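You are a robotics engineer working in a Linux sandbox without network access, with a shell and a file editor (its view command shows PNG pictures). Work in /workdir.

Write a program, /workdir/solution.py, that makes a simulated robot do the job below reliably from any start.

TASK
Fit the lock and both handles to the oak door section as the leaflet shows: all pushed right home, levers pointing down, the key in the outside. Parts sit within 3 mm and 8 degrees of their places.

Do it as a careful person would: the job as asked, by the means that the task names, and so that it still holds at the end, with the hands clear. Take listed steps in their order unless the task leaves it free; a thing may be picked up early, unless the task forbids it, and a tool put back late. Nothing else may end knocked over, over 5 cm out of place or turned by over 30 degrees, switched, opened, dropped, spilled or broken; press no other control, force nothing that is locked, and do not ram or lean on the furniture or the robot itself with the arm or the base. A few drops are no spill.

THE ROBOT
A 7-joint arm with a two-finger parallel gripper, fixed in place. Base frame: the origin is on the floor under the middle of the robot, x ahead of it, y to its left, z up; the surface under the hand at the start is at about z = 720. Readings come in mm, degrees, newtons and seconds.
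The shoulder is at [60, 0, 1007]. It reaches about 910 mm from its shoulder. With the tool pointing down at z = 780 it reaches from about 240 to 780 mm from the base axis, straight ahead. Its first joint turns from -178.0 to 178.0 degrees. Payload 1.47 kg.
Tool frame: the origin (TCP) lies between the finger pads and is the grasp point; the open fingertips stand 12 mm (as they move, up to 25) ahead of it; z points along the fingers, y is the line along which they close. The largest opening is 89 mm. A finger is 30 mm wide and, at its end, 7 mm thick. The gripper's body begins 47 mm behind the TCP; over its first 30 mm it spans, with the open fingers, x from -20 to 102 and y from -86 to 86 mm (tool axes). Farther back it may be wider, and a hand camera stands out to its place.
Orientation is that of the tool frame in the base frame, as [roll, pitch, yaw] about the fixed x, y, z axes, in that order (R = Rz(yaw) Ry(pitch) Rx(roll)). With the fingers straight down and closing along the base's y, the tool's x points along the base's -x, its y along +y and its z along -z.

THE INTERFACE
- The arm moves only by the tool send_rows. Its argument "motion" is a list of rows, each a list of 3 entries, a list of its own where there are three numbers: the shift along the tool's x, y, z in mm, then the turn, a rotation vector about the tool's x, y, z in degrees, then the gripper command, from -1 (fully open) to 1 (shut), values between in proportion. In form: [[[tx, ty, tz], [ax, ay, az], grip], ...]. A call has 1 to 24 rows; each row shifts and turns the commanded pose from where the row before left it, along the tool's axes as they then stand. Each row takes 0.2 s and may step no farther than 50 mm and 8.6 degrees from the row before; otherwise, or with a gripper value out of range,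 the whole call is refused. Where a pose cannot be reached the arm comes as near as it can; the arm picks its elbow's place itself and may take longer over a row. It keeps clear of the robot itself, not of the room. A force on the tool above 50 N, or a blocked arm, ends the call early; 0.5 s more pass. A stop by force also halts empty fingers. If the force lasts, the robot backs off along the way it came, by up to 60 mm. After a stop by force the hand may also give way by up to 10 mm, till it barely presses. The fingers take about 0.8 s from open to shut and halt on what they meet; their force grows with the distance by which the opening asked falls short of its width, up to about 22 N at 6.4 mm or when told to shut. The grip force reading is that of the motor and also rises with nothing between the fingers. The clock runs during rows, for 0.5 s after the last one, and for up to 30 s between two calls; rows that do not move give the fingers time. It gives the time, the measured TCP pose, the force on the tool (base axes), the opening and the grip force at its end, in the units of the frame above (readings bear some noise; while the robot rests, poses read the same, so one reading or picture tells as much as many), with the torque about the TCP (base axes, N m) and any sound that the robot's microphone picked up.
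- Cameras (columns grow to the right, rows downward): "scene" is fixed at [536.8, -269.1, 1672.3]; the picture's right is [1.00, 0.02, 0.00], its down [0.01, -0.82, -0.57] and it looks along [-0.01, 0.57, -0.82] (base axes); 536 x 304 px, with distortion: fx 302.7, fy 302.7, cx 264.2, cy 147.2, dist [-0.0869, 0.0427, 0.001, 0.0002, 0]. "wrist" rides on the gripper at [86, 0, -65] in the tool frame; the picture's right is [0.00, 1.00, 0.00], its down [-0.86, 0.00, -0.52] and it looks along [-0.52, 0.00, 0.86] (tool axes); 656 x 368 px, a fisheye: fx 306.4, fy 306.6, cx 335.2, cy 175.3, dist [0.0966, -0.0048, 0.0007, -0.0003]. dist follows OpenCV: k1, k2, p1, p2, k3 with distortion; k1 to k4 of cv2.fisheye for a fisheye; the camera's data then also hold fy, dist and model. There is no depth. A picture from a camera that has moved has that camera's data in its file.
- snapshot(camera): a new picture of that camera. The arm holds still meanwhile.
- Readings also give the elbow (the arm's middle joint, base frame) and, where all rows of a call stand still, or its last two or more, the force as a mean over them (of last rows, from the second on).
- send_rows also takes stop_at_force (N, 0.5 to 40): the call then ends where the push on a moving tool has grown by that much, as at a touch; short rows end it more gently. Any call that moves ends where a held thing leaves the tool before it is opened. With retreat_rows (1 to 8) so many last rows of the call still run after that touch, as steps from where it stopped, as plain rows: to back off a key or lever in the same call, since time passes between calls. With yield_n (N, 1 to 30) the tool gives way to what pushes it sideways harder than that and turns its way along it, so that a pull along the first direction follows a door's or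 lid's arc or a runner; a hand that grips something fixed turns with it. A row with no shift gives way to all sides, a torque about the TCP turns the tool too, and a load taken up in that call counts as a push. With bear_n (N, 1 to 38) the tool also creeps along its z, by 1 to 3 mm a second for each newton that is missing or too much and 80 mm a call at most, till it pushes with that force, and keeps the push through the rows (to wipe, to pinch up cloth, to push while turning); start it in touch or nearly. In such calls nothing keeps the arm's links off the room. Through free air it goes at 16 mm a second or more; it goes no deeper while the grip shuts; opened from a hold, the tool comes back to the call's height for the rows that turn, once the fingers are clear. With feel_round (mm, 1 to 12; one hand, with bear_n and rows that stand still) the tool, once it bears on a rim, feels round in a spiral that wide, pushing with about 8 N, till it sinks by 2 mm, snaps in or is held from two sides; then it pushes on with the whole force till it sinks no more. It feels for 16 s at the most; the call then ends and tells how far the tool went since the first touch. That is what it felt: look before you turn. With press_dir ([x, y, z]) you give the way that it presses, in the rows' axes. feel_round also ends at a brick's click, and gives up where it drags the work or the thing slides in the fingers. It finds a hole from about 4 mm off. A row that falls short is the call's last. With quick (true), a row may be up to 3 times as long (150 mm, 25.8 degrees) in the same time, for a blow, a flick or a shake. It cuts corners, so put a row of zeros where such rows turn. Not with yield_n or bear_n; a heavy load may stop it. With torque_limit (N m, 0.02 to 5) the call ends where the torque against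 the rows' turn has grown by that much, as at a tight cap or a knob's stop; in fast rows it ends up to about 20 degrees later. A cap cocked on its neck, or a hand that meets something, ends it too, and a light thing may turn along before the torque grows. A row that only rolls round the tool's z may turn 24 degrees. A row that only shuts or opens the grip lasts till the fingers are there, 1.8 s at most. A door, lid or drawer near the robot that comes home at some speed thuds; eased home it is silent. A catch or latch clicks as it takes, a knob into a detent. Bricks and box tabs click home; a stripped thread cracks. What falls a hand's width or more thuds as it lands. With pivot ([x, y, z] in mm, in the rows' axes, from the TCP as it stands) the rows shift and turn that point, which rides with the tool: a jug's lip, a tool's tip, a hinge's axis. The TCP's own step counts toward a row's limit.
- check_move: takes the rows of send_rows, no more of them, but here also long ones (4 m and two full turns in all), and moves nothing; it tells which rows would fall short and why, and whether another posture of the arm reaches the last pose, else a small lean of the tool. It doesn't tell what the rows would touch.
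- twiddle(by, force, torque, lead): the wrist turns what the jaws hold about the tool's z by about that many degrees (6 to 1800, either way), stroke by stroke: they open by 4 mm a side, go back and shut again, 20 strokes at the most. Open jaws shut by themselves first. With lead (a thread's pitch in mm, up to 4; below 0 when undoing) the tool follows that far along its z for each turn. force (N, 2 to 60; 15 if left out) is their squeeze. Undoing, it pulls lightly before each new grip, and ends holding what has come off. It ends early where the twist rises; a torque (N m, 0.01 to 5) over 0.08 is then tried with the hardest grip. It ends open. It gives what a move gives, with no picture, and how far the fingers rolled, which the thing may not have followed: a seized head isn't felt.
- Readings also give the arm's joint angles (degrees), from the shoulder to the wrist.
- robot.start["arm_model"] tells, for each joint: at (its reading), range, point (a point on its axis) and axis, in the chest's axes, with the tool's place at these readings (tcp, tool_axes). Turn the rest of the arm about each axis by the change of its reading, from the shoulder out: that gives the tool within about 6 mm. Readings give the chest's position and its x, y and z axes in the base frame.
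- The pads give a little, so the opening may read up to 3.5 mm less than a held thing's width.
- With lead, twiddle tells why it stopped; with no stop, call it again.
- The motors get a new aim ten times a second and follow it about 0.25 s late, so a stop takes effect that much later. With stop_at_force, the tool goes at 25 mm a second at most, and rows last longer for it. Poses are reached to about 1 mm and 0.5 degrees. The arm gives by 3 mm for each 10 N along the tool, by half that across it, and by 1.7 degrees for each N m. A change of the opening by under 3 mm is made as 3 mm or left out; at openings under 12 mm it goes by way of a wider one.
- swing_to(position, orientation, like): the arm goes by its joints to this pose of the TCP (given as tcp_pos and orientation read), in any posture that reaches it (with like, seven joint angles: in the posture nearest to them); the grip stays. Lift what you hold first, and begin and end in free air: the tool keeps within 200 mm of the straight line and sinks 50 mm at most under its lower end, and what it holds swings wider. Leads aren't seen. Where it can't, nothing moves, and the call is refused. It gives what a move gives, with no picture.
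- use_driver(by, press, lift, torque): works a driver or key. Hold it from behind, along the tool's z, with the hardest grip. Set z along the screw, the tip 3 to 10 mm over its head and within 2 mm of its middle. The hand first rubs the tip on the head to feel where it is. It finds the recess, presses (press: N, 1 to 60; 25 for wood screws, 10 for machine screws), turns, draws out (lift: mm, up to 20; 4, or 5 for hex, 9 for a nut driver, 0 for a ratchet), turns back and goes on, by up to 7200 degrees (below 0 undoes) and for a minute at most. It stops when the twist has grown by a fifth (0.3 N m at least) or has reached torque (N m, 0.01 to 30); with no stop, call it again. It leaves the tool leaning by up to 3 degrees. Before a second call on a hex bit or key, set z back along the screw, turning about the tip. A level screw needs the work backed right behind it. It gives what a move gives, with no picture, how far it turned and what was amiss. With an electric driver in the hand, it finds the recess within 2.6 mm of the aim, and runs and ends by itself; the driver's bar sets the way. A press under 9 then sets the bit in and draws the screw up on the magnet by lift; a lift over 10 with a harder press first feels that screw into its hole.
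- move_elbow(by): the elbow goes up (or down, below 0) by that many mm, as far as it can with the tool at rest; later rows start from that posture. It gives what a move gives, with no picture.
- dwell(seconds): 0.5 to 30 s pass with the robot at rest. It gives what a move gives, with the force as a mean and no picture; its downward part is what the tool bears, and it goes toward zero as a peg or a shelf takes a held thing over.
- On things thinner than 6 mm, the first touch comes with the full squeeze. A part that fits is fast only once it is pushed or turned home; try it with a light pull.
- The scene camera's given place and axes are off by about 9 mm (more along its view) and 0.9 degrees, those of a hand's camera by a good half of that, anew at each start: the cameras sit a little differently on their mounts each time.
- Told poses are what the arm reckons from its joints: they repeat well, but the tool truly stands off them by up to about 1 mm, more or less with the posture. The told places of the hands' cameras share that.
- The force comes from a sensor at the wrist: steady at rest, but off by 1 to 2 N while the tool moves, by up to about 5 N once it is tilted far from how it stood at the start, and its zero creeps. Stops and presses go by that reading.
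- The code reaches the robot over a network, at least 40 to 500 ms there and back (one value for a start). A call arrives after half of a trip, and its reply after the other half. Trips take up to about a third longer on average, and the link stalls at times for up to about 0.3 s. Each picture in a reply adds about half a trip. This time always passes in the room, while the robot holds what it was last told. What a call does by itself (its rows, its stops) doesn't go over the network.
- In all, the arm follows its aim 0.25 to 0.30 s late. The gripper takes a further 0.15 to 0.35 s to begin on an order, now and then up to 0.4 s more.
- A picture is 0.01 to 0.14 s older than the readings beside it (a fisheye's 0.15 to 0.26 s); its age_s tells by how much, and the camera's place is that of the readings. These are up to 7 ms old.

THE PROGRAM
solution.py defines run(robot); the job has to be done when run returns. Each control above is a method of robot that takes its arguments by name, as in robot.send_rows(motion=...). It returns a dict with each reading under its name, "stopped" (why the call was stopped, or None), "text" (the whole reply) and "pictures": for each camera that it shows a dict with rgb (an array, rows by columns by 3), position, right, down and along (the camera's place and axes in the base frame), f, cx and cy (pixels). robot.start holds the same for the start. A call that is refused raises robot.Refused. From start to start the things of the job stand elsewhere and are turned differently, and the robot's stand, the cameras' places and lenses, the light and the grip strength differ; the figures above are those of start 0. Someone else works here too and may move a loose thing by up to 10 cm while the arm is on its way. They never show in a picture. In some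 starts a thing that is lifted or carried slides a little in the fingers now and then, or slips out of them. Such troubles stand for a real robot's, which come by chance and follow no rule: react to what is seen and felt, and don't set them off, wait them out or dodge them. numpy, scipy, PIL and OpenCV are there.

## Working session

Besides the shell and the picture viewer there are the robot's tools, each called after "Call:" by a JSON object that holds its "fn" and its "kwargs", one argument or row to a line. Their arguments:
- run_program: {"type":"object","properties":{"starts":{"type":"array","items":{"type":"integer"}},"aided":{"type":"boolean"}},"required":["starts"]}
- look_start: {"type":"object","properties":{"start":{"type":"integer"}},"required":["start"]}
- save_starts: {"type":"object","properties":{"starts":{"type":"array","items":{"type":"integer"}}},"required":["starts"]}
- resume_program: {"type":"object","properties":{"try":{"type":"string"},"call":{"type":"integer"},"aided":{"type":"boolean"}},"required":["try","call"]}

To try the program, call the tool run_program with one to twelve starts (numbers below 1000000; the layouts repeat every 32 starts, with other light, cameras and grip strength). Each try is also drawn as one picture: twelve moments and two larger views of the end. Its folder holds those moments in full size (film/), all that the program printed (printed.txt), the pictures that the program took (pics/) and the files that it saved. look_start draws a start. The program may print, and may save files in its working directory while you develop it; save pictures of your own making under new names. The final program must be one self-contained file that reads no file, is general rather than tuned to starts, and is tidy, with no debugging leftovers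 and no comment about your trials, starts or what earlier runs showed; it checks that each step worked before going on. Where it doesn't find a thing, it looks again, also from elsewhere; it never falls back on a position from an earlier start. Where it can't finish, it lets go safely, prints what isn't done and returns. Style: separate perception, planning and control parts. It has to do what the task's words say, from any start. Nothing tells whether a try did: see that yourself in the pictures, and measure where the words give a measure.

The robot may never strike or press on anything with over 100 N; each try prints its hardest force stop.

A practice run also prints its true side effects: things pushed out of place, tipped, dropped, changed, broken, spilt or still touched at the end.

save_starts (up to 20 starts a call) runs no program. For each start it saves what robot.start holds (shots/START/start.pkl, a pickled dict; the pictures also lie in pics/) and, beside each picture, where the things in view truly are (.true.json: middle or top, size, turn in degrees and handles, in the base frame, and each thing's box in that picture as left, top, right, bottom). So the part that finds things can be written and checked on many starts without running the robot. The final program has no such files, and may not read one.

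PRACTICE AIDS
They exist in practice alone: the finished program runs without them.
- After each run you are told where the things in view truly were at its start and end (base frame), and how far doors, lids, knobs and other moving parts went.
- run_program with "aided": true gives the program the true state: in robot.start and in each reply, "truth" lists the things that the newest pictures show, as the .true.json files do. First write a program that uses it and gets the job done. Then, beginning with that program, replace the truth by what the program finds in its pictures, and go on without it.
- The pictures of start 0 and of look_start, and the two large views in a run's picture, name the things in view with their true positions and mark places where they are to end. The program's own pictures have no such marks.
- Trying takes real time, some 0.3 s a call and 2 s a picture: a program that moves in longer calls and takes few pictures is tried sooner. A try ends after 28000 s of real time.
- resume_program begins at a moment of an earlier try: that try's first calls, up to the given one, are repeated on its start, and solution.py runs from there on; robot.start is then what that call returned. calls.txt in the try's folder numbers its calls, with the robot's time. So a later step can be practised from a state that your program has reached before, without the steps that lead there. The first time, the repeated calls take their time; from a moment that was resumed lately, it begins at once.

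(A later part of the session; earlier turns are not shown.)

```bash
cd /workdir && cat src/geo.py src/shape.py src/cam.py
```

```text
import copy
import itertools
from collections import Counter
from functools import cached_property, lru_cache

import cv2
import numpy as np
from scipy.spatial.distance import cdist
from scipy.spatial.transform import Rotation

# =============================================================================
# Geometry: poses are 4x4 matrices, lengths are mm, angles are degrees
# =============================================================================

X, Y, Z = np.eye(3)


def unit(v):
    v = np.asarray(v, float)
    return v / np.maximum(np.linalg.norm(v, axis=-1, keepdims=True), 1e-12)


def pose(rotation=np.eye(3), position=(0, 0, 0)):
    T = np.zeros((4, 4))
    T[:3, :3], T[:3, 3], T[3, 3] = rotation, position, 1
    return T


def shift(x, y=None, z=None):
    return pose(position=x if y is None else (x, y, z))


def turn(axis, angle):
    return pose(cv2.Rodrigues(np.radians(angle) * np.asarray(axis, float))[0])


def twist(step):
    """The pose given by a shift and a rotation vector."""
    return pose(cv2.Rodrigues(np.radians(np.asarray(step[3:6], float)))[0], step[:3])


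def untwist(T):
    return np.r_[T[:3, 3], Rotation.from_matrix(T[:3, :3]).as_rotvec(degrees=True)]


def inv(T):
    return pose(T[:3, :3].T, -T[:3, :3].T @ T[:3, 3])


def apply(T, points):
    return np.asarray(points, float) @ T[:3, :3].T + T[:3, 3]


def frame(position, x, z):
    """The pose with this z axis whose x axis lies as near to x as it can."""
    z = unit(z)
    y = unit(np.cross(z, x))
    return pose(np.c_[np.cross(y, z), y, z], position)


def gap_between(A, B):
    """Distance and angle between two poses."""
    step = untwist(inv(A) @ B)
    return np.linalg.norm(step[:3]), np.linalg.norm(step[3:])


def blend(A, B, share):
    return A @ twist(untwist(inv(A) @ B) * share)


def heading(v):
    return np.degrees(np.arctan2(v[1], v[0]))


def level(angle):
    """The level unit vector with this heading."""
    return np.array([np.cos(np.radians(angle)), np.sin(np.radians(angle)), 0.0])


def wrap(angle):
    return (angle + 180.0) % 360.0 - 180.0
# =============================================================================
# Shapes: convex solids, with the edges that a camera sees on them
# =============================================================================

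ALONG_X = pose(np.c_[Y, Z, X])      # a sketch in (y, z), drawn out along x
ALONG_Y = pose(np.c_[X, Z, Y])      # a sketch in (x, z), drawn out along y
ALONG_Z = np.eye(4)                 # a sketch in (x, y), drawn out along z
GREY, YELLOW, RED = range(3)        # kinds of colour; oak and brass count as yellow
VIEW_DIRECTIONS = np.array([np.sqrt(1 - z * z) * level(137.5 * k) + z * Z
                            for k, z in enumerate(np.linspace(-0.995, 0.995, 200))])


def rectangle(a0, a1, b0, b1):
    return np.array([[a0, b0], [a1, b0], [a1, b1], [a0, b1]], float)


def arc(centre, radius, start=0.0, end=360.0, count=241):
    angles = np.radians(np.linspace(start, end, count))
    return np.array(centre) + radius * np.c_[np.cos(angles), np.sin(angles)]


def lift(sketch, height, plane):
    return apply(plane, np.c_[sketch, np.full(len(sketch), float(height))])


def dotted(corners, spacing):
    """Evenly spaced points on a line through these corners, and its tangents there."""
    steps = np.diff(corners, axis=0)
    run = np.r_[0, np.cumsum(np.linalg.norm(steps, axis=1))]
    count = max(1, round(run[-1] / spacing))
    at = (np.arange(count) + 0.5) / count * run[-1]
    piece = np.searchsorted(run, at) - 1
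    tangents = unit(steps[piece])
    return corners[piece] + tangents * (at - run[piece])[:, None], tangents


class Solid:
    """A convex outline drawn out from low to high."""

    def __init__(self, sketch, low, high, plane):
        sides = unit(np.roll(sketch, -1, 0) - sketch) @ np.array([[0.0, -1], [1, 0]])
        sides *= np.sign(np.sum(sides * (sketch - sketch.mean(0)), 1))[:, None]
        bottom, top = lift(sketch, low, plane), lift(sketch, high, plane)
        self.normals = np.r_[np.c_[sides, np.zeros(len(sides))], [-Z, Z]] @ plane[:3, :3].T
        self.offsets = -np.sum(self.normals * np.r_[bottom, bottom[:1], top[:1]], 1)
        self.corners = np.r_[bottom, top]
        self.centre = self.corners.mean(0)
        self.radius = np.linalg.norm(self.corners - self.centre, axis=1).max()
        self.edges = [np.array(ends) for k in range(len(sketch))
                      for ends in ((bottom[k - 1], bottom[k]), (top[k - 1], top[k]), (bottom[k], top[k]))]

    @cached_property
    def outline(self):
        spacing = np.clip(self.radius / 8, 4, 10)
        return np.concatenate([self.corners] + [dotted(ends, spacing)[0] for ends in self.edges])

    def distance(self, points):
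        """How far the points are from it at least; below zero inside."""
        return (self.normals @ points.T + self.offsets[:, None]).max(0)

    def hides(self, eye, rays, slack=0.25):
        """Which of the rays from the eye pass through it before they end."""
        rate = self.normals @ rays.T
        with np.errstate(divide="ignore", invalid="ignore"):
            at = -(self.normals @ eye + self.offsets + slack)[:, None] / rate
        return np.where(rate < 0, at, 0).max(0) < np.where(rate >= 0, at, 1).min(0)


class Shape:
    """Solids, and sample points on the edges that show in pictures."""

    def __init__(self, spacing=5.0):
        self.spacing, self.solids, self.rods, self.templates = spacing, [], [], {}
        self.points, self.tangents, self.probes = np.zeros((3, 0, 3))
        self.colours = np.zeros(0, int)

    def tint(self, colour, start, end, count=8):
        """A row of points that show this colour from any side."""
        self.probes, self.colours = np.r_[self.probes, np.linspace(start, end, count)], np.r_[self.colours, [colour] * count]
        return self

    def line(self, corners, spacing=None):
        points, tangents = dotted(np.array(corners, float), spacing or self.spacing)
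        self.points, self.tangents = np.r_[self.points, points], np.r_[self.tangents, tangents]
        return self

    def mark(self, sketch, height, plane=ALONG_Z, spacing=None):
        """A closed outline on a face."""
        return self.line(lift(np.r_[sketch, sketch[:1]], height, plane), spacing)

    def prism(self, sketch, low, high, plane=ALONG_Z, edges=True):
        self.solids.append(Solid(np.array(sketch, float), *sorted((low, high)), plane))
        for ends in self.solids[-1].edges if edges else ():
            self.line(ends)
        return self

    def box(self, x0, x1, y0, y1, z0, z1, edges=True):
        return self.prism(rectangle(x0, x1, y0, y1), z0, z1, edges=edges)

    def rod(self, centre, radius, low, high, plane, rims=(True, True)):
        """A round rod; where its sides show depends on the view."""
        self.prism(arc(centre, radius, count=17)[:-1], low, high, plane, edges=False)
        for height in itertools.compress((low, high), rims):
            self.mark(arc(centre, radius), height, plane)
        self.rods.append((plane @ shift(*centre, 0), radius, low, high))
        return self

    @cached_property
    def outline(self):
        return np.concatenate([solid.outline for solid in self.solids])

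    @cached_property
    def centre(self):
        return (self.outline.min(0) + self.outline.max(0)) / 2

    @cached_property
    def radius(self):
        return np.linalg.norm(self.outline - self.centre, axis=1).max()

    @cached_property
    def spheres(self):
        return np.array([[*solid.centre, solid.radius] for solid in self.solids])

    def edges(self, eye):
        """Edge points and their tangents for an eye at this place."""
        points, tangents = [self.points], [self.tangents]
        for plane, radius, low, high in self.rods:
            local = apply(inv(plane), eye)
            spread = np.degrees(np.arccos(min(1.0, radius / max(np.hypot(*local[:2]), 1e-6))))
            for side in (-spread, spread):
                ends = apply(plane, radius * level(heading(local) + side) + np.outer((low, high), Z))
                on_side, along = dotted(ends, self.spacing)
                points.append(on_side)
                tangents.append(along)
        return np.concatenate(points), np.concatenate(tangents)

    def template(self, view, count=64):
        """A fixed number of the edge points that show from one of the VIEW_DIRECTIONS, with their tangents."""
        if view not in self.templates:
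            eye = self.centre + 400 * VIEW_DIRECTIONS[view]
            points, tangents = self.edges(eye)
            shown = np.flatnonzero(~self.hides(eye, points) & (np.abs(tangents @ VIEW_DIRECTIONS[view]) < 0.9))
            self.templates[view] = np.stack([points, tangents])[:, shown[np.linspace(0, len(shown) - 1, count).astype(int)]]
        return self.templates[view]

    def hides(self, eye, points):
        """Which of the points lie behind a solid, seen from the eye."""
        hidden, rays = np.zeros(len(points), bool), points - eye
        towards = self.spheres[:, :3] - eye
        near = (unit(rays) @ towards.T) ** 2 > (towards ** 2).sum(1) - self.spheres[:, 3] ** 2
        for k in np.flatnonzero(near.any(0)):
            hidden[near[:, k]] |= self.solids[k].hides(eye, rays[near[:, k]])
        return hidden

    def distance(self, points, limit):
        """How near the points come to the solids, if nearer than limit."""
        points = points[np.linalg.norm(points - self.centre, axis=1) < self.radius + limit]
        near = cdist(points, self.spheres[:, :3]) < self.spheres[:, 3] + max(limit, 0)
        return min([limit] + [self.solids[k].distance(points[near[:, k]]).min() for k in np.flatnonzero(near.any(0))])


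class Thing:
    """A shape at a pose."""

    def __init__(self, shape, T):
        self.shape, self.T = shape, T

    @property
    def centre(self):
        return apply(self.T, self.shape.centre)

    def hides(self, eye, points):
        local = inv(self.T)
        return self.shape.hides(apply(local, eye), apply(local, points))

    def distance(self, points, limit):
        return self.shape.distance(apply(inv(self.T), points), limit)

    def clearance(self, other, limit):
        """The gap to another thing, if less than limit; below zero where they overlap."""
        if np.linalg.norm(self.centre - other.centre) > self.shape.radius + other.shape.radius + limit:
            return limit
        limit = self.distance(apply(other.T, other.shape.outline), limit)
        return other.distance(apply(self.T, self.shape.outline), limit)
# =============================================================================
# Perception: pictures, and fitting shapes to the edges in them
# =============================================================================

EDGE_WAYS = 8                       # edges are sorted into so many directions
BORDER = 100                        # blank pixels round the maps of edges


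class Mount:
    """Where the hand camera sits in the tool frame; fits correct it."""

    def __init__(self, T):
        self.T = T


class Picture:
    """A picture of the hand camera, with the tool's pose and opening at that moment."""

    def __init__(self, data, tool, opening, mount):
        self.rgb, self.tool, self.mount = data["rgb"], tool, mount
        self.blinds = [Thing(fingers_shape(round(opening)), tool)]
        self.focal, self.centre = np.array([data["f"], data["fy"]]), np.array([data["cx"], data["cy"]])
        self.distortion = [float(k) for k in data["dist"]]
        self.size = np.array(self.rgb.shape[1::-1])
        opponent = np.array([[0.33, 0.34, 0.33], [0.8, -0.8, 0], [0.45, 0.45, -0.9]], np.float32)
        tones = self.rgb.astype(np.float32) @ opponent.T
        self.tones = cv2.GaussianBlur(tones * np.float32(140 / np.percentile(tones[..., 0], 75)), (0, 0), 0.6)
        self.explain([])

    def move_to(self, tool):
        self.tool, self.blinds = tool, [Thing(blind.shape, tool @ inv(self.tool) @ blind.T) for blind in self.blinds]

    def in_tool_frame(self, things):
        """The same picture with the tool at the origin; the things hide in it what they hid."""
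        twin = copy.copy(self)
        twin.blinds = [*self.blinds, *things]
        twin.move_to(np.eye(4))
        return twin

    @property
    def camera(self):
        return self.tool @ self.mount.T

    @property
    def eye(self):
        return self.camera[:3, 3]

    def pixels(self, local):
        """Pixels of points that are given in the camera's frame."""
        off_axis = np.hypot(local[..., 0], local[..., 1]) + 1e-9
        angle = np.arctan2(off_axis, local[..., 2])
        (k1, k2, k3, k4), square = self.distortion, angle * angle
        radius = angle * (1 + square * (k1 + square * (k2 + square * (k3 + square * k4))))
        return local[..., :2] * (radius / off_axis)[..., None] * self.focal + self.centre

    def project(self, points):
        return self.pixels(apply(inv(self.camera), points))

    def sample(self, pixels):
        pixels = np.ascontiguousarray(pixels, np.float32)
        return cv2.remap(self.tones, pixels, None, cv2.INTER_LINEAR, borderMode=cv2.BORDER_REPLICATE)

    def visible(self, points, things):
        """Which points are in the picture, with neither the fingers nor one of the things before them."""
        pixels = self.project(points)
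        seen = np.all((pixels >= 3) & (pixels <= self.size - 4), -1)
        things, eye = [*self.blinds, *things], self.eye
        towards = np.array([thing.centre for thing in things]) - eye
        near = (unit(points[seen] - eye) @ towards.T) ** 2 > (towards ** 2).sum(1) - [thing.shape.radius ** 2 for thing in things]
        for thing in itertools.compress(things, near.any(0)):
            seen[seen] = ~thing.hides(eye, points[seen])
        return seen

    def explain(self, things):
        """From now on, searches pass over the edges that these things account for."""
        self.free, self.maps = np.ones(self.rgb.shape[:2], np.uint8), {}
        for thing in [*self.blinds, *things]:
            for solid in thing.shape.solids:
                outline = apply(inv(self.camera) @ thing.T, solid.outline)
                backdrop = thing.shape.radius > 150 and np.ptp(solid.corners[:, 2]) < 30     # parts may stand before it
                if not backdrop and outline[:, 2].min() > 5:
                    cv2.fillConvexPoly(self.free, cv2.convexHull(self.pixels(outline).astype(np.int32)), 0)
            points = apply(thing.T, thing.shape.points)
            for u, v in self.project(points[self.visible(points, [thing])]).astype(int):
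                cv2.circle(self.free, (u, v), 2, 0, -1)
        self.free = cv2.erode(self.free, np.ones((5, 5)))

    def evidence(self, scale):
        """Maps, shrunk by scale: of unexplained edges in each direction, and of how ill each colour suits."""
        if scale not in self.maps:
            tones, free = (cv2.resize(image, None, fx=1 / scale, fy=1 / scale, interpolation=cv2.INTER_AREA)
                           for image in (self.tones, self.free.astype(np.float32)))
            gx, gy = (cv2.Scharr(tones, -1, *way, scale=1 / 16) for way in ((1, 0), (0, 1)))
            doubled = ((gy - 1j * gx) ** 2).sum(2) / (np.abs(tones[..., 0]) / 120 + 0.15)
            strength = free ** 2 * np.abs(doubled) / (np.abs(doubled) + 14.0 ** 2)
            layers = [strength * np.cos(np.angle(doubled) - 2 * np.pi * k / EDGE_WAYS).clip(0) ** 2 for k in range(EDGE_WAYS)]
            layers = np.array([cv2.GaussianBlur(cv2.dilate(layer, np.ones((3, 3))), (0, 0), 0.8) for layer in layers])
            layers = np.r_[layers - 0.8 * layers.mean(0), -2 * free * np.moveaxis(colour_misfit(tones), -1, 0)]
            self.maps[scale] = np.pad((60 * layers).astype(np.int8), ((0, 0), (BORDER, BORDER), (BORDER, BORDER)))
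        return self.maps[scale]


def colour_misfit(tones):
    """From 0 to 1, how ill these tones suit GREY, YELLOW and RED."""
    red, yellow = (tones[..., k] / (tones[..., 0] + 15) for k in (1, 2))
    return np.stack([(yellow - 0.25) / 0.2, (0.3 - yellow) / 0.15, (0.45 - red) / 0.2], -1).clip(0, 1)


class Edges:
    """A thing's visible edge points in one picture, each with the steps in tone across it."""

    def __init__(self, picture, thing, things, reach):
        self.picture, self.thing = picture, thing
        points, tangents = thing.shape.edges(apply(inv(thing.T), picture.eye))
        seen = picture.visible(apply(thing.T, points), things)
        pixels = picture.project(apply(thing.T, points))
        along = picture.project(apply(thing.T, points + tangents)) - pixels
        seen &= np.linalg.norm(along, axis=1) > 0.15
        self.rounded = np.flatnonzero(seen) >= len(thing.shape.points)
        self.points, self.origin, along = points[seen], pixels[seen], unit(along[seen])
        self.normals = along @ np.array([[0.0, 1], [-1, 0]])
        self.offsets, self.strengths = np.zeros((2, len(self.points), 4))
        if len(self.points):
            self.find_steps(along, reach)

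    def smeared(self, lines, along, shifts):
        """The mean tones on these lines of pixels as they are shifted along the edge."""
        pixels = lines + np.reshape(shifts, (-1, 1, 1, 1)) * along[:, None]
        return self.picture.sample(pixels.reshape(-1, *lines.shape[1:])).reshape(*pixels.shape[:3], 3).mean(0)

    def find_steps(self, along, reach):
        across = np.arange(-reach - 1.5, reach + 1.6, 0.5)
        lines = self.origin[:, None] + across[:, None] * self.normals[:, None]
        profile = self.smeared(lines, along, (-1.3, 0, 1.3))
        light = np.abs(profile[..., :1]) / 120 + 0.15
        change = profile[:, 2:] - profile[:, :-2]
        if self.rounded.any():              # polished rods have highlights within, so their sides are told by hue
            wide = self.smeared(lines[self.rounded], along[self.rounded], np.arange(-4.5, 5, 1.5))
            hue = wide / (wide[..., :1] + 15)
            change[self.rounded, :, 1:] = 600 * light[self.rounded, 1:-1] * (hue[:, 2:, 1:] - hue[:, :-2, 1:])
            change[self.rounded, :, 0] *= 0.2
        step = np.linalg.norm(change / np.sqrt(light[:, 1:-1]), axis=2)
        before, at, after = step[:, :-2], step[:, 1:-1], step[:, 2:]
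        peaks = np.where((at > before) & (at >= after) & (at > 3.0), at, 0)
        place = across[2:-2] + 0.25 * (before - after) / np.minimum(before - 2 * at + after, -1e-6)
        best = np.argsort(-peaks, 1)[:, :4]
        self.offsets = np.take_along_axis(place, best, 1).clip(-reach - 1, reach + 1)
        self.strengths = np.take_along_axis(peaks, best, 1)

    def misses(self, spread):
        """Each point's way in pixels to its likeliest step, and the trust in that step."""
        moved = np.sum((self.picture.project(apply(self.thing.T, self.points)) - self.origin) * self.normals, 1)
        ways = self.offsets - moved[:, None]
        trust = self.strengths ** 2 / (self.strengths ** 2 + 8.0 ** 2) * np.exp(-0.5 * (ways / spread) ** 2)
        best = np.argmax(trust * self.strengths ** 0.5, 1)[:, None]
        return np.take_along_axis(ways, best, 1)[:, 0], np.take_along_axis(trust, best, 1)[:, 0]

    def slopes(self, about):
        """How the points move across their edges with a twist of the thing in the frame about, and of the camera."""
        points = apply(inv(about) @ self.thing.T, self.points)
        to_camera = inv(self.picture.camera) @ about
        local = apply(to_camera, points)
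        rate = np.sum((self.picture.pixels(local[:, None] + 0.01 * np.eye(3)) - self.picture.pixels(local)[:, None])
                      * self.normals[:, None], 2) / 0.01
        own = rate @ to_camera[:3, :3]
        return np.c_[own, np.radians(np.cross(points, own)), -rate, -np.radians(np.cross(local, rate))]
```

```bash
cd /workdir && cat src/fit.py src/kin.py src/debug.py build.py ov.py oz.py lg tt.py
```

```text
def fit(things, pictures, others, give, reaches, about=None, mount_give=(1e-4,) * 6):
    """Move the things, as one body, until their edges lie on those in the pictures.

    give tells how far they may be from where they are now: six spreads along and about the axes of the
    frame about, or else the base's axes. With mount_give, the camera's place on the hand is corrected too.
    """
    about, mount = shift(things[0].centre) if about is None else about, pictures[0].mount
    stiffness, drift = 1 / np.r_[give, mount_give] ** 2.0, np.zeros(12)
    for reach in reaches:
        found = [Edges(picture, thing, [*things, *others], reach) for picture in pictures for thing in things]
        for spread in np.geomspace(0.7 * reach, max(0.25 * reach, 0.6), 4):
            H, g = np.diag(stiffness), -stiffness * drift
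            for edges in (edges for edges in found if len(edges.points)):
                ways, trust = edges.misses(spread)
                J = edges.slopes(about)
                weighted = J.T * trust / max(0.7, 0.5 * spread) ** 2
                H, g = H + weighted @ J, g + weighted @ ways
            step = np.linalg.solve(H, g)
            for thing in things:
                thing.T = about @ twist(step[:6]) @ inv(about) @ thing.T
            about, mount.T, drift = about @ twist(step[:6]), mount.T @ twist(step[6:]), drift + step


def support(thing, pictures, others=()):
    """From 0 to 1, how well the pictures bear the thing out, by its edges and its colour."""
    others = [other for other in others if other is not thing]
    trust, misfit = [], [np.zeros(1)]
    probes = apply(thing.T, thing.shape.probes)
    for picture in pictures:
        trust.append(Edges(picture, thing, [thing, *others], 2).misses(1.0)[1])
        tones = picture.sample(picture.project(probes)[None])[0]
        misfit.append(colour_misfit(tones)[range(len(probes)), thing.shape.colours][picture.visible(probes, others)])
    trust = np.concatenate(trust)
    return trust.sum() / (len(trust) + 20) * (1 - 0.6 * np.concatenate(misfit).mean())


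def best_pictures(points, pictures, others, count):
    """For each point, the pictures that show it best: near, and not at their rim."""
    costs = []
    for picture in pictures:
        off_centre = np.abs(picture.project(points) / picture.size - 0.5).max(1)
        cost = np.linalg.norm(points - picture.eye, axis=1) * (1 + 8 * (off_centre - 0.4).clip(0))
        costs.append(np.where(picture.visible(points + 12 * Z, others), cost, np.inf))
    return [[pictures[k] for k in np.argsort(cost)[:count] if cost[k] < 800] for cost in np.transpose(costs)]


def match(shape, poses, spot, moves, picture):
    """How well the shape matches the picture, for each move away from spot and each of the poses there."""
    centres = spot + poses[:, :3, :3] @ shape.centre + poses[:, :3, 3]
    middle = centres.mean(0)
    views = np.argmax(np.einsum("nji,nj->ni", poses[:, :3, :3], picture.eye - centres) @ VIEW_DIRECTIONS.T, 1)
    points, tangents = np.stack([shape.template(view) for view in views], 1) @ poses[:, :3, :3].transpose(0, 2, 1)
    probes = shape.probes @ poses[:, :3, :3].transpose(0, 2, 1)
    points = np.concatenate([points, probes], 1) + spot + poses[:, None, :3, 3]
    pixels = picture.project(points)
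    along = picture.project(points[:, :tangents.shape[1]] + tangents) - pixels[:, :tangents.shape[1]]
    layer = np.round(np.arctan2(along[..., 1], along[..., 0]) / np.pi * EDGE_WAYS).astype(int) % EDGE_WAYS
    layer = np.c_[layer, np.tile(EDGE_WAYS + shape.colours, (len(poses), 1))]
    scale = int(np.clip(round(search_step(shape) * picture.focal[0] / np.linalg.norm(middle - picture.eye) / 2.4), 1, 5))
    maps = picture.evidence(scale)
    cell = np.clip(np.round((pixels + 0.5) / scale - 0.5).astype(int) + BORDER, 0, np.array(maps.shape[:0:-1]) - 1)
    index = np.ravel_multi_index((layer, cell[..., 1], cell[..., 0]), maps.shape)
    steps = np.round((picture.project(middle + moves) - picture.project(middle)) / scale).astype(int) @ (1, maps.shape[2])
    return np.array([maps.take(index + step, mode="clip").sum(1) for step in steps]) / (60 * tangents.shape[1])


def search_step(shape):
    return np.clip(shape.radius / 12, 3.75, 15)


def search(shape, poses, spots, pictures, others, count=24):
    """The likeliest poses of the shape, each one of the given poses moved to within CELL / 2 of a spot."""
    steps = round(CELL / search_step(shape))
    moves = np.array([(a, b, 0) for a, b in itertools.product(((np.arange(steps) + 0.5) / steps - 0.5) * CELL, repeat=2)])
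    height = np.mean(poses[:, 2, :3] @ shape.centre + poses[:, 2, 3])
    found = []
    for spot, views in zip(spots, best_pictures(spots + height * Z, pictures, others, 4)):
        if views:
            scores = sum(match(shape, poses, spot, moves, picture) for picture in views) / (len(views) + 0.5)
            for k in np.argsort(-scores.max(0))[:8]:
                found.append((scores[:, k].max(), shift(spot + moves[scores[:, k].argmax()]) @ poses[k]))
    chosen = []
    for _, T in sorted(found, key=lambda entry: -entry[0])[:60 * count]:
        steps = (inv(T) @ np.array(chosen).reshape(-1, 4, 4))[:, :3]
        gaps = np.linalg.norm(steps @ np.r_[shape.centre, 1] - shape.centre, axis=1)
        crowded = np.sum(gaps < shape.radius) >= 5
        alike = np.any((gaps < 2 * search_step(shape)) & (np.trace(steps, axis1=1, axis2=2) > 2.88))
        if not crowded and not alike and all(other.distance(apply(T, shape.outline), 0) > -9 for other in others):
            chosen.append(T)
        if len(chosen) == count:
            break
    return chosen


CELL = 60.0


def resting(shape, attitudes, step, span=360):
    """Poses of the shape at rest on z = 0 with its centre over the origin, turned round in steps."""
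    poses = []
    for attitude in attitudes:
        centre = apply(attitude, shape.centre)
        grounded = shift(-centre[0], -centre[1], -apply(attitude, shape.outline)[:, 2].min()) @ attitude
        poses += [turn(Z, angle) @ grounded for angle in np.arange(0, span, step)]
    return np.array(poses)


def spots_round(centre, radius):
    steps = np.arange(-(radius // CELL), radius // CELL + 1) * CELL
    return np.array([centre + (a, b, 0) for a, b in itertools.product(steps, steps) if np.hypot(a, b) <= radius])
# =============================================================================
# Planning: the arm's postures
# =============================================================================

WRIST_LENGTH = 247.0                # from the wrist's centre to the TCP


class Kinematics:
    """The arm's joint chain, worked for many postures at once."""

    def __init__(self, start):
        model, chest = start["arm_model"], np.array(start["chest position"], float)
        self.zero = np.array(model["at"], float)
        self.low, self.high = np.array(model["range"], float).T
        self.points = chest + np.array(model["point"], float)
        self.axes = unit(model["axis"])
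        self.crosses = np.array([np.cross(np.eye(3), axis) for axis in self.axes])
        axes = np.array(model["tool_axes"], float)
        self.tool = frame(chest + np.array(model["tcp"], float), axes[0], axes[2])
        self.shoulder = self.points[0]

    def forward(self, q):
        """Tool poses, and each joint's point and axis, for postures q (n x 7)."""
        angles = np.radians(np.atleast_2d(q) - self.zero).T[..., None, None]
        steps = np.tile(np.eye(4), (*angles.shape[:2], 1, 1))
        steps[..., :3, :3] += np.sin(angles) * self.crosses[:, None] + (1 - np.cos(angles)) * (self.crosses @ self.crosses)[:, None]
        steps[..., :3, 3] = self.points[:, None] - np.einsum("jnab,jb->jna", steps[..., :3, :3], self.points)
        chain = np.array(list(itertools.accumulate(steps, np.matmul)))
        points, axes = (np.einsum("jnab,jb->nja", chain[..., :3, :3], vectors) for vectors in (self.points, self.axes))
        return chain[-1] @ self.tool, points + chain[..., :3, 3].swapaxes(0, 1), axes

    def seed(self, T):
        """Elbow-up postures that face the poses T."""
        wrist = T[:, :3, 3] - WRIST_LENGTH * T[:, :3, 2] - self.shoulder
        q = np.tile([0.0, 20, 0, 75, 0, 75, 0], (len(T), 1))
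        q[:, 0] = np.degrees(np.arctan2(wrist[:, 1], wrist[:, 0]))
        base = self.forward(q)[0]
        swing = Rotation.from_matrix(base[:, :3, :3].transpose(0, 2, 1) @ T[:, :3, :3]).as_quat()
        q[:, 6] = np.clip(wrap(2 * np.degrees(np.arctan2(swing[:, 2], swing[:, 3]))), -165, 165)
        return q

    def inverse(self, T, q=None, rounds=40):
        """Postures for the poses T with the elbow kept up, and whether each pose is reached."""
        T = np.asarray(T).reshape(-1, 4, 4)
        q = self.seed(T) if q is None else np.array(np.broadcast_to(q, (len(T), 7)))
        for _ in range(rounds):
            now, points, axes = self.forward(q)
            miss = np.c_[(T[:, :3, 3] - now[:, :3, 3]) / 300,
                         Rotation.from_matrix(T[:, :3, :3] @ now[:, :3, :3].transpose(0, 2, 1)).as_rotvec()]
            if np.abs(miss).max() < 2e-4 and np.abs(q[:, 2]).max() < 1:
                break
            J = np.concatenate([np.cross(axes, now[:, None, :3, 3] - points) / 300, axes], 2).transpose(0, 2, 1)
            pull = np.zeros_like(q)
            pull[:, 2] = -0.3 * np.radians(q[:, 2])
            rest = miss - (J @ pull[:, :, None])[:, :, 0]
            step = pull + (J.transpose(0, 2, 1) @ np.linalg.solve(J @ J.transpose(0, 2, 1) + 4e-4 * np.eye(6),
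                                                                 rest[:, :, None]))[:, :, 0]
            step *= np.minimum(1, 0.35 / np.abs(step).max(1, keepdims=True).clip(1e-9))
            q = np.clip(q + np.degrees(step), self.low + 3, self.high - 3)
        return q, (np.linalg.norm(miss[:, :3], axis=1) < 0.004) & (np.linalg.norm(miss[:, 3:], axis=1) < 0.005)


# ---------------- development harness ----------------
import pickle, time, base64, traceback, zlib
np.set_printoptions(suppress=True, linewidth=200, precision=1)
class G: trace=None; calls=0; truth=[]; shots=[]; job=None; t0=0; log=None; clock=0; text=''
def L(*a):
    print(f'[{G.calls}]',*a,file=G.log,flush=True)
class Counting:
    def __init__(s,r): s.r=r; s.start=r.start; s.Refused=r.Refused
    def __getattr__(s,n):
        f=getattr(s.r,n)
        def g(**k):
            rep=f(**k); G.calls+=1; G.clock=rep.get('clock',G.clock)
            if n=='snapshot':
                G.truth=rep.get('truth') or []; G.view={a:b for a,b in rep['pictures']['wrist'].items() if a!='rgb'}
            else:
                G.text=rep['text']; G.trace is not None and G.trace.append(f"{rep['tcp_pos'][2]%10:.1f}/{rep['wrist_force'][2]:.1f}"); ex=[l for l in G.text.split('\n') if any(w in l for w in('sound','hear','click','thud'))]
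                if (rep['stopped'] and 'as much as was asked' not in rep['stopped']) or ex: L('   stop:',str(rep['stopped']).replace('stopped in ','').replace('the force on the tool changed by as much as was asked','F').replace('; the commanded pose now lies on the row\'s line, as far along as the tool got','')[:110],'F',np.array(rep['wrist_force']),ex)
            return rep
        return g
ALLK=(DOOR,)+BOARDS+LEAFLETS+PARTS
NAMES={'lock':'sash lock','cylinder':'lock cylinder','spindle':'square spindle','keyhole plate':'keyhole plate','rose':'lever rose','lever':'steel lever','key':'door key'}
def terr(item):
    e=[item.centre-x['centre'] for x in G.truth if x['name']==NAMES.get(item.kind.name,item.kind.name)]
    return min(e,key=np.linalg.norm) if e else None
def tdepth(i):
    e=terr(Item(i.kind,G.job.scene.home_of(i))); return '' if e is None else f'{-e@G.job.scene.home_of(i)[:3,:3]@i.kind.entry:.1f}'
def state(job):
    sc=job.scene
    return dict(items=[(ALLK.index(i.kind),i.T,i.support,i.home) for i in sc.items],mount=job.arm.mount.T,opening=job.arm.opening,calls=G.calls,tool=job.arm.tool)
def wrapm(cls,name,before=None,after=None):
    f=getattr(cls,name)
    def g(*a,**k):
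        t=time.process_time(); b=before(*a,**k) if before else None
        r=f(*a,**k)
        if after: after(r,b,time.process_time()-t,*a,**k)
        return r
    setattr(cls,name,g)
def dl(T): return apply(inv(G.job.scene.foot),T[:3,3]).round()
def desc(m):
    if m is None: return 'NONE'
    f=lambda s:f"{steepness(s.tool):.0f}/{wrap(heading(s.tool[:,0])-heading(s.tool[:3,3]-(60,0,0))):.0f} {s.cost:.1f}" if s else '-'
    return f"{'HOME%d'%m.site.home if m.site.home is not None else 'st'+str(dl(m.site.T))} c{m.cost:.1f} take {f(m.take)} leave {f(m.leave)} sh{m.leave.short:.0f}"
def _pic(r,b,t,arm):
    if len(G.shots)%10==9: save()
    G.shots.append(dict(G.view,call=G.calls,T=arm.tool,width=arm.width,truth=G.truth,state=state(G.job),held=G.job.load and G.job.load.part in G.job.scene.items and (G.job.scene.items.index(G.job.load.part),G.job.load.held)))
wrapm(Arm,'picture',None,_pic)
def _adv(job,part):
    G.states[G.calls]=dict(state(job),bench=job.scene.bench); save()
    L(f'== {part.kind.name} at {dl(shift(part.centre))} clock {G.clock:.0f} cpu {time.process_time():.0f} wall {time.time()-G.t0:.0f}')
wrapm(Job,'advance',_adv)
wrapm(Job,'survey',None,lambda r,b,t,job:L('survey',f'door {job.scene.door.T[:3,3]} {job.scene.door.support:.2f}',' '.join(f'{i.kind.name[:4]} {i.support:.2f}' for i in job.scene.items[1:]),f'{t:.0f}s'))
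wrapm(Scene,'review',lambda sc,*a:{i:i.T for i in sc.items},lambda r,b,t,sc,P,*a:L(' review',len(P),' '.join(f"{i.kind.name[:6]} {i.support:.2f} d{np.linalg.norm(apply(T,i.shape.centre)-i.centre):.1f}/{gap_between(T,i.T)[1]:.0f}"+(' GONE' if i in r else '') for i,T in b.items() if T is not i.T),f'{t:.0f}s'))
wrapm(Scene,'find_missing',lambda sc,*a:list(sc.items),lambda r,b,t,sc,*a:L(' found',' '.join(f'{i.kind.name[:6]} {i.support:.2f} {dl(shift(i.centre))}' for i in sc.items if i not in b),f'{t:.0f}s'))
wrapm(Planner,'next_move',None,lambda r,b,t,pl,part,grip=None,stops=2,at=None:at is None and L(' plan',desc(r),f'{t:.0f}s'))
wrapm(Planner,'carry_on',None,lambda r,b,t,*a:L(' carry',desc(r)))
wrapm(Planner,'route',None,lambda r,b,t,*a:(r is None or t>2) and L(' route',r and len(r),f'{t:.0f}s'))
wrapm(Scene,'confirm',lambda sc,p,pic:p.T,lambda r,b,t,sc,p,pic:L(f' confirm {p.support:.2f}',untwist(inv(b)@p.T),'err',terr(p)))
def _see(r,b,t,ld,v):
    it=Item(ld.part.kind,G.job.arm.tool@ld.held); e=terr(it)
    L(f' held {ld.part.support:.2f} w{G.job.arm.width:.1f}',untwist(inv(b)@ld.held),'err',None if e is None else e@G.job.scene.door.T[:3,:3],'SLID' if r else '')
wrapm(Load,'see',lambda ld,v:ld.held,_see)
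def _td(r,b,t,arm,reach,force):
    L(f'  touch {force}',None if r is None else f'{b[2,3]-r[2,3]:.2f}',' '.join(G.trace) if G.verbose>1 else ''); G.trace=None
def _td0(arm,*a): G.trace=[]; return arm.tool
wrapm(Arm,'touch_down',_td0,_td)
wrapm(Job,'aim',None,lambda r,b,t,job,site:L('  aim',(r-site.T)[:3,3]@job.scene.door.T[:3,:3],untwist(inv(site.T)@r)[3:]))
wrapm(Scene,'register',lambda sc,pic,base:pic.tool,lambda r,b,t,sc,pic,base:base is not None and G.verbose and L('  reg',(r-b)[:3,3]@sc.door.T[:3,:3]))
wrapm(Scene,'target',None,lambda r,b,t,sc,p,site,pic:p.kind.anchor and site.home is not None and L('  anchor',(r-site.T)[:3,3]@sc.door.T[:3,:3]))
wrapm(Job,'lead',None,lambda r,b,t,job,T,site,short,*a:(abs(r-short)>0.8 or a[0]==1.2 or short==site.depth+4) and L(f'  lead {short:.1f} -> {r:.1f} F',job.arm.force@job.scene.door.T[:3,:3],'off',(T-site.T)[:3,3]@job.scene.door.T[:3,:3]))
wrapm(Job,'push',lambda job,p,w,f:L(' push',p.kind.name,f))
wrapm(Arm,'slide',None,lambda r,b,t,arm,goal,step,force=None:not r and not G.job.load and L(f'  slide stop {gap_between(arm.tool,goal)[0]:.1f} short F',arm.force@G.job.scene.door.T[:3,:3]))
wrapm(Job,'pick',None,lambda r,b,t,job,*a:L(' picked F',job.arm.force))
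def _insp(r,b,t,sc,P):
    L(' inspect',len(P),' '.join(f"{i.kind.name[:6]}{i.home} {i.support:.2f} {untwist(inv(sc.home_of(i))@i.T)[:3]@i.kind.entry:.1f}({tdepth(i)})" for i,T in b.items() if T is not i.T),'PROUD',[p.kind.name for p in r],'LOST',[i.kind.name for i in b if i not in sc.items],f'{t:.0f}s')
wrapm(Scene,'inspect',lambda sc,*a:{i:i.T for i in sc.fitted()},_insp)
def _init(s,*a):
    Exception.__init__(s,*a); L('SETBACK',*a)
Setback.__init__=_init
def save(): pickle.dump(dict(shots=G.shots,states=G.states,start=G.start),open('dev.pkl','wb'))
def run(robot):
    G.t0=time.time(); G.log=open('log.txt','w'); G.states={}; G.verbose=1; G.shots=[]; G.calls=0
    robot=Counting(robot)
    if RESUME:
        R=pickle.loads(zlib.decompress(base64.b64decode(RESUME))); robot.start=dict(robot.start,**R['start']); G.calls=R['calls']
    G.start={k:robot.start[k] for k in('arm_model','chest position')}; G.start['pictures']={'wrist':{k:v for k,v in robot.start['pictures']['wrist'].items() if k!='rgb'}}
    if RESUME and 'tcp_pos' not in robot.start: robot.start.update(robot.r.send_rows(motion=[[[0,0,0],[0,0,0],1-2*R['opening']/FULL_OPENING]]),pictures=G.start['pictures']); G.calls+=1
    job=G.job=Job(robot)
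    if RESUME:
        sc=job.scene; job.arm.mount.T=R['mount']; job.arm.opening=R['opening']; sc.bench=R['bench']
        for k,T,s,h in R['items']: i=Item(ALLK[k],T); i.support=s; i.home=h; sc.items.append(i)
        sc.door=sc.items[0]; sc.put_up_walls(); job.survey=lambda:None
    if STOP is not None:
        global STEPS
        STEPS=STEPS[:STOP]
    try: job.run()
    except Exception: L(traceback.format_exc()); print(traceback.format_exc()[-200:])
    finally: L(f'END clock {G.clock:.0f} cpu {time.process_time():.0f} wall {time.time()-G.t0:.0f}'); save()
import sys,pickle,base64,zlib
# build.py final | build.py dev [stop=N] [run=DIR call=N]
MODS='geo shape models cam fit kinds scene kin grips plan arm job'.split()
src='\n\n'.join(open(f'src/{m}.py').read().rstrip('\n')+'\n' for m in MODS)
kw=dict(a.split('=') for a in sys.argv[2:])
if sys.argv[1]=='dev':
    res=None
    if 'run' in kw:
        D=pickle.load(open(f"runs/{kw['run']}/dev.pkl",'rb')); R=dict(D['states'][int(kw['call'])],start=D['start'])
        R['bench']=R['bench'].round(1)
        res=base64.b64encode(zlib.compress(pickle.dumps(R))).decode()
    src+=f"\nRESUME={res!r}\nSTOP={kw.get('stop')}\n"+open('src/debug.py').read()
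    if 'extra' in kw: src+=open(kw['extra']).read()
open('solution.py','w').write(src)
from lab import *
from PIL import Image
kw_off=os.environ.get("OFF",0)
ALLK=(DOOR,)+BOARDS+LEAFLETS+PARTS
def load_run(run):
    return pickle.load(open(f'runs/{run}/dev.pkl','rb'))
def shot(run,D,call,after=True):
    """picture at this call, scene as of the next picture (after) or before"""
    k=[s['call'] for s in D['shots']].index(call); s=D['shots'][k]
    st=D['shots'][k+1]['state'] if after and k+1<len(D['shots']) else s['state']
    sc=Scene()
    for kk,T,su,h in st['items']: i=Item(ALLK[kk],T); i.support=su; i.home=h; sc.items.append(i)
    sc.door=sc.items[0] if sc.items else None
    f=sorted(glob.glob(f'runs/{run}/pics/*_wrist.png'),key=lambda n:int(os.path.basename(n).split('_')[0])); f=f[len(f)-len(D['shots'])+k-int(kw_off):]
    p=Picture(dict(s,rgb=np.array(Image.open(f[0]).convert('RGB'))),s['T'],s['width'],Mount(st['mount']))
    part=None
    if s['held']:
        h=D['shots'][k+1]['held'] if after and k+1<len(D['shots']) and D['shots'][k+1]['held'] else s['held']
        part=sc.items[h[0]]; part.T=s['T']@h[1]
    return p,sc,part,s
if __name__=='__main__':
    run=sys.argv[1]; D=load_run(run); kw=dict(a.split('=') for a in sys.argv[2:] if '=' in a); ims=[]
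    for c in [int(a) for a in sys.argv[2:] if '=' not in a]:
        p,sc,part,s=shot(run,D,c,kw.get('after','1')=='1')
        crop=eval(kw.get('crop','None'))
        ims.append(draw(p,[] if 'plain' in kw else sc.items,float(kw.get('scale',1)),crop,label=c))
    n=int(kw.get('cols',2)); ims+=[0*ims[0]]*(-len(ims)%n)
    cv2.imwrite('ov.png',np.vstack([np.hstack(ims[i:i+n]) for i in range(0,len(ims),n)]))
def scene_at(D,call):
    st=D['states'][call]; sc=Scene(); sc.bench=st['bench']
    for kk,T,su,h in st['items']: i=Item(ALLK[kk],T); i.support=su; i.home=h; sc.items.append(i)
    sc.door=sc.items[0]; sc.put_up_walls()
    return sc,Planner(Kinematics(D['start']),Mount(st['mount']),sc),st
from ov import *
# zoomed crops round a kind: oz.py RUN KINDINDEX calls...
def zoom(p,things,centre,R,others,size=420,label='',plain=False):
    c=p.project(centre); r=R*p.focal[0]/np.linalg.norm(centre-p.eye); k=size/(2*r)
    A=np.array([[k,0,size/2-k*c[0]],[0,k,size/2-k*c[1]]])
    im=cv2.warpAffine(np.ascontiguousarray(p.rgb[:,:,::-1]),A,(size,size),flags=cv2.INTER_CUBIC)
    for t in [] if plain else things:
        e=Edges(p,t,list(things)+list(others),2)
        if len(e.points):
            for o,w in zip(e.origin,e.misses(1.0)[1]): cv2.circle(im,tuple((A@np.r_[o,1]*16).astype(int)),18,(0,255,0) if w>0.35 else (0,0,255),-1,cv2.LINE_AA,4)
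    cv2.putText(im,str(label),(4,16),0,0.55,(0,255,255),2); return im
def grid(ims,n):
    ims=ims+[0*ims[0]]*(-len(ims)%n); cv2.imwrite('ov.png',np.vstack([np.hstack(ims[i:i+n]) for i in range(0,len(ims),n)]))
if __name__=='__main__':
    run=sys.argv[1]; D=load_run(run); kind=globals()[sys.argv[2]]; kw=dict(a.split('=') for a in sys.argv[3:] if '=' in a); ims=[]
    calls=[s['call'] for s in D['shots']]; want=[]
    for a in sys.argv[3:]:
        if '-' in a and '=' not in a: lo,hi=map(int,a.split('-')); want+=[c for c in calls if lo<=c<=hi]
        elif '=' not in a: want.append(int(a))
    for c in want:
        p,sc,part,s=shot(run,D,c,kw.get('after','1')=='1')
        if 'scene' in kw: sc=shot(run,D,int(kw['scene']),False)[1]
        it=part if part is not None and part.kind is kind else min(sc.of(kind),key=lambda i:np.linalg.norm(p.project(i.centre)-p.centre)+np.linalg.norm(i.centre-p.eye))
        for plain in ([True,False] if 'both' in kw else ['plain' in kw]):
            ims.append(zoom(p,[it]+([sc.door]+[f for f in sc.fitted() if f is not it] if 'door' in kw else []),it.centre+eval(kw.get('off','0')),float(kw.get('R',it.shape.radius*1.3)),sc.without(it),int(kw.get('size',420)),c,plain))
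    grid(ims,int(kw.get('cols',3)))
#!/bin/bash
# lg RUN [from [to]] [pattern to drop]
grep -v "${4:-confirm\|reg \|held\|anchor}" runs/$1/log.txt | awk -F'[][]' -v a=${2:-0} -v b=${3:-99999} '$2>=a && $2<=b' | cut -c1-${W:-200}
# truth of named things in the door frame through a run
from ov import *
run=sys.argv[1]; D=load_run(run); names=sys.argv[2].split(','); last={}
door=[s for s in D['shots'] if s['state']['items']][-1]['state']['items'][0][1]
for s in D['shots']:
    out=[]
    for t in s['truth']:
        if any(n in t['name'] for n in names):
            c=apply(inv(door),t['centre'])
            if np.abs(c).max()<140:
                key=(t['name'],c[1]>0 and 'spindle' not in t['name'] and 'cyl' not in t['name']); v=(tuple(c.round(1)),t['yaw'],t['tilt'],tuple(t['foot_top_z']))
                if last.get(key)!=v: last[key]=v; out.append(f"{t['name'][-7:]} {c.round(1)} y{t['yaw']:.0f} t{t['tilt']} {t['foot_top_z']}")
    if out: print(s['call'],' | '.join(out))
```

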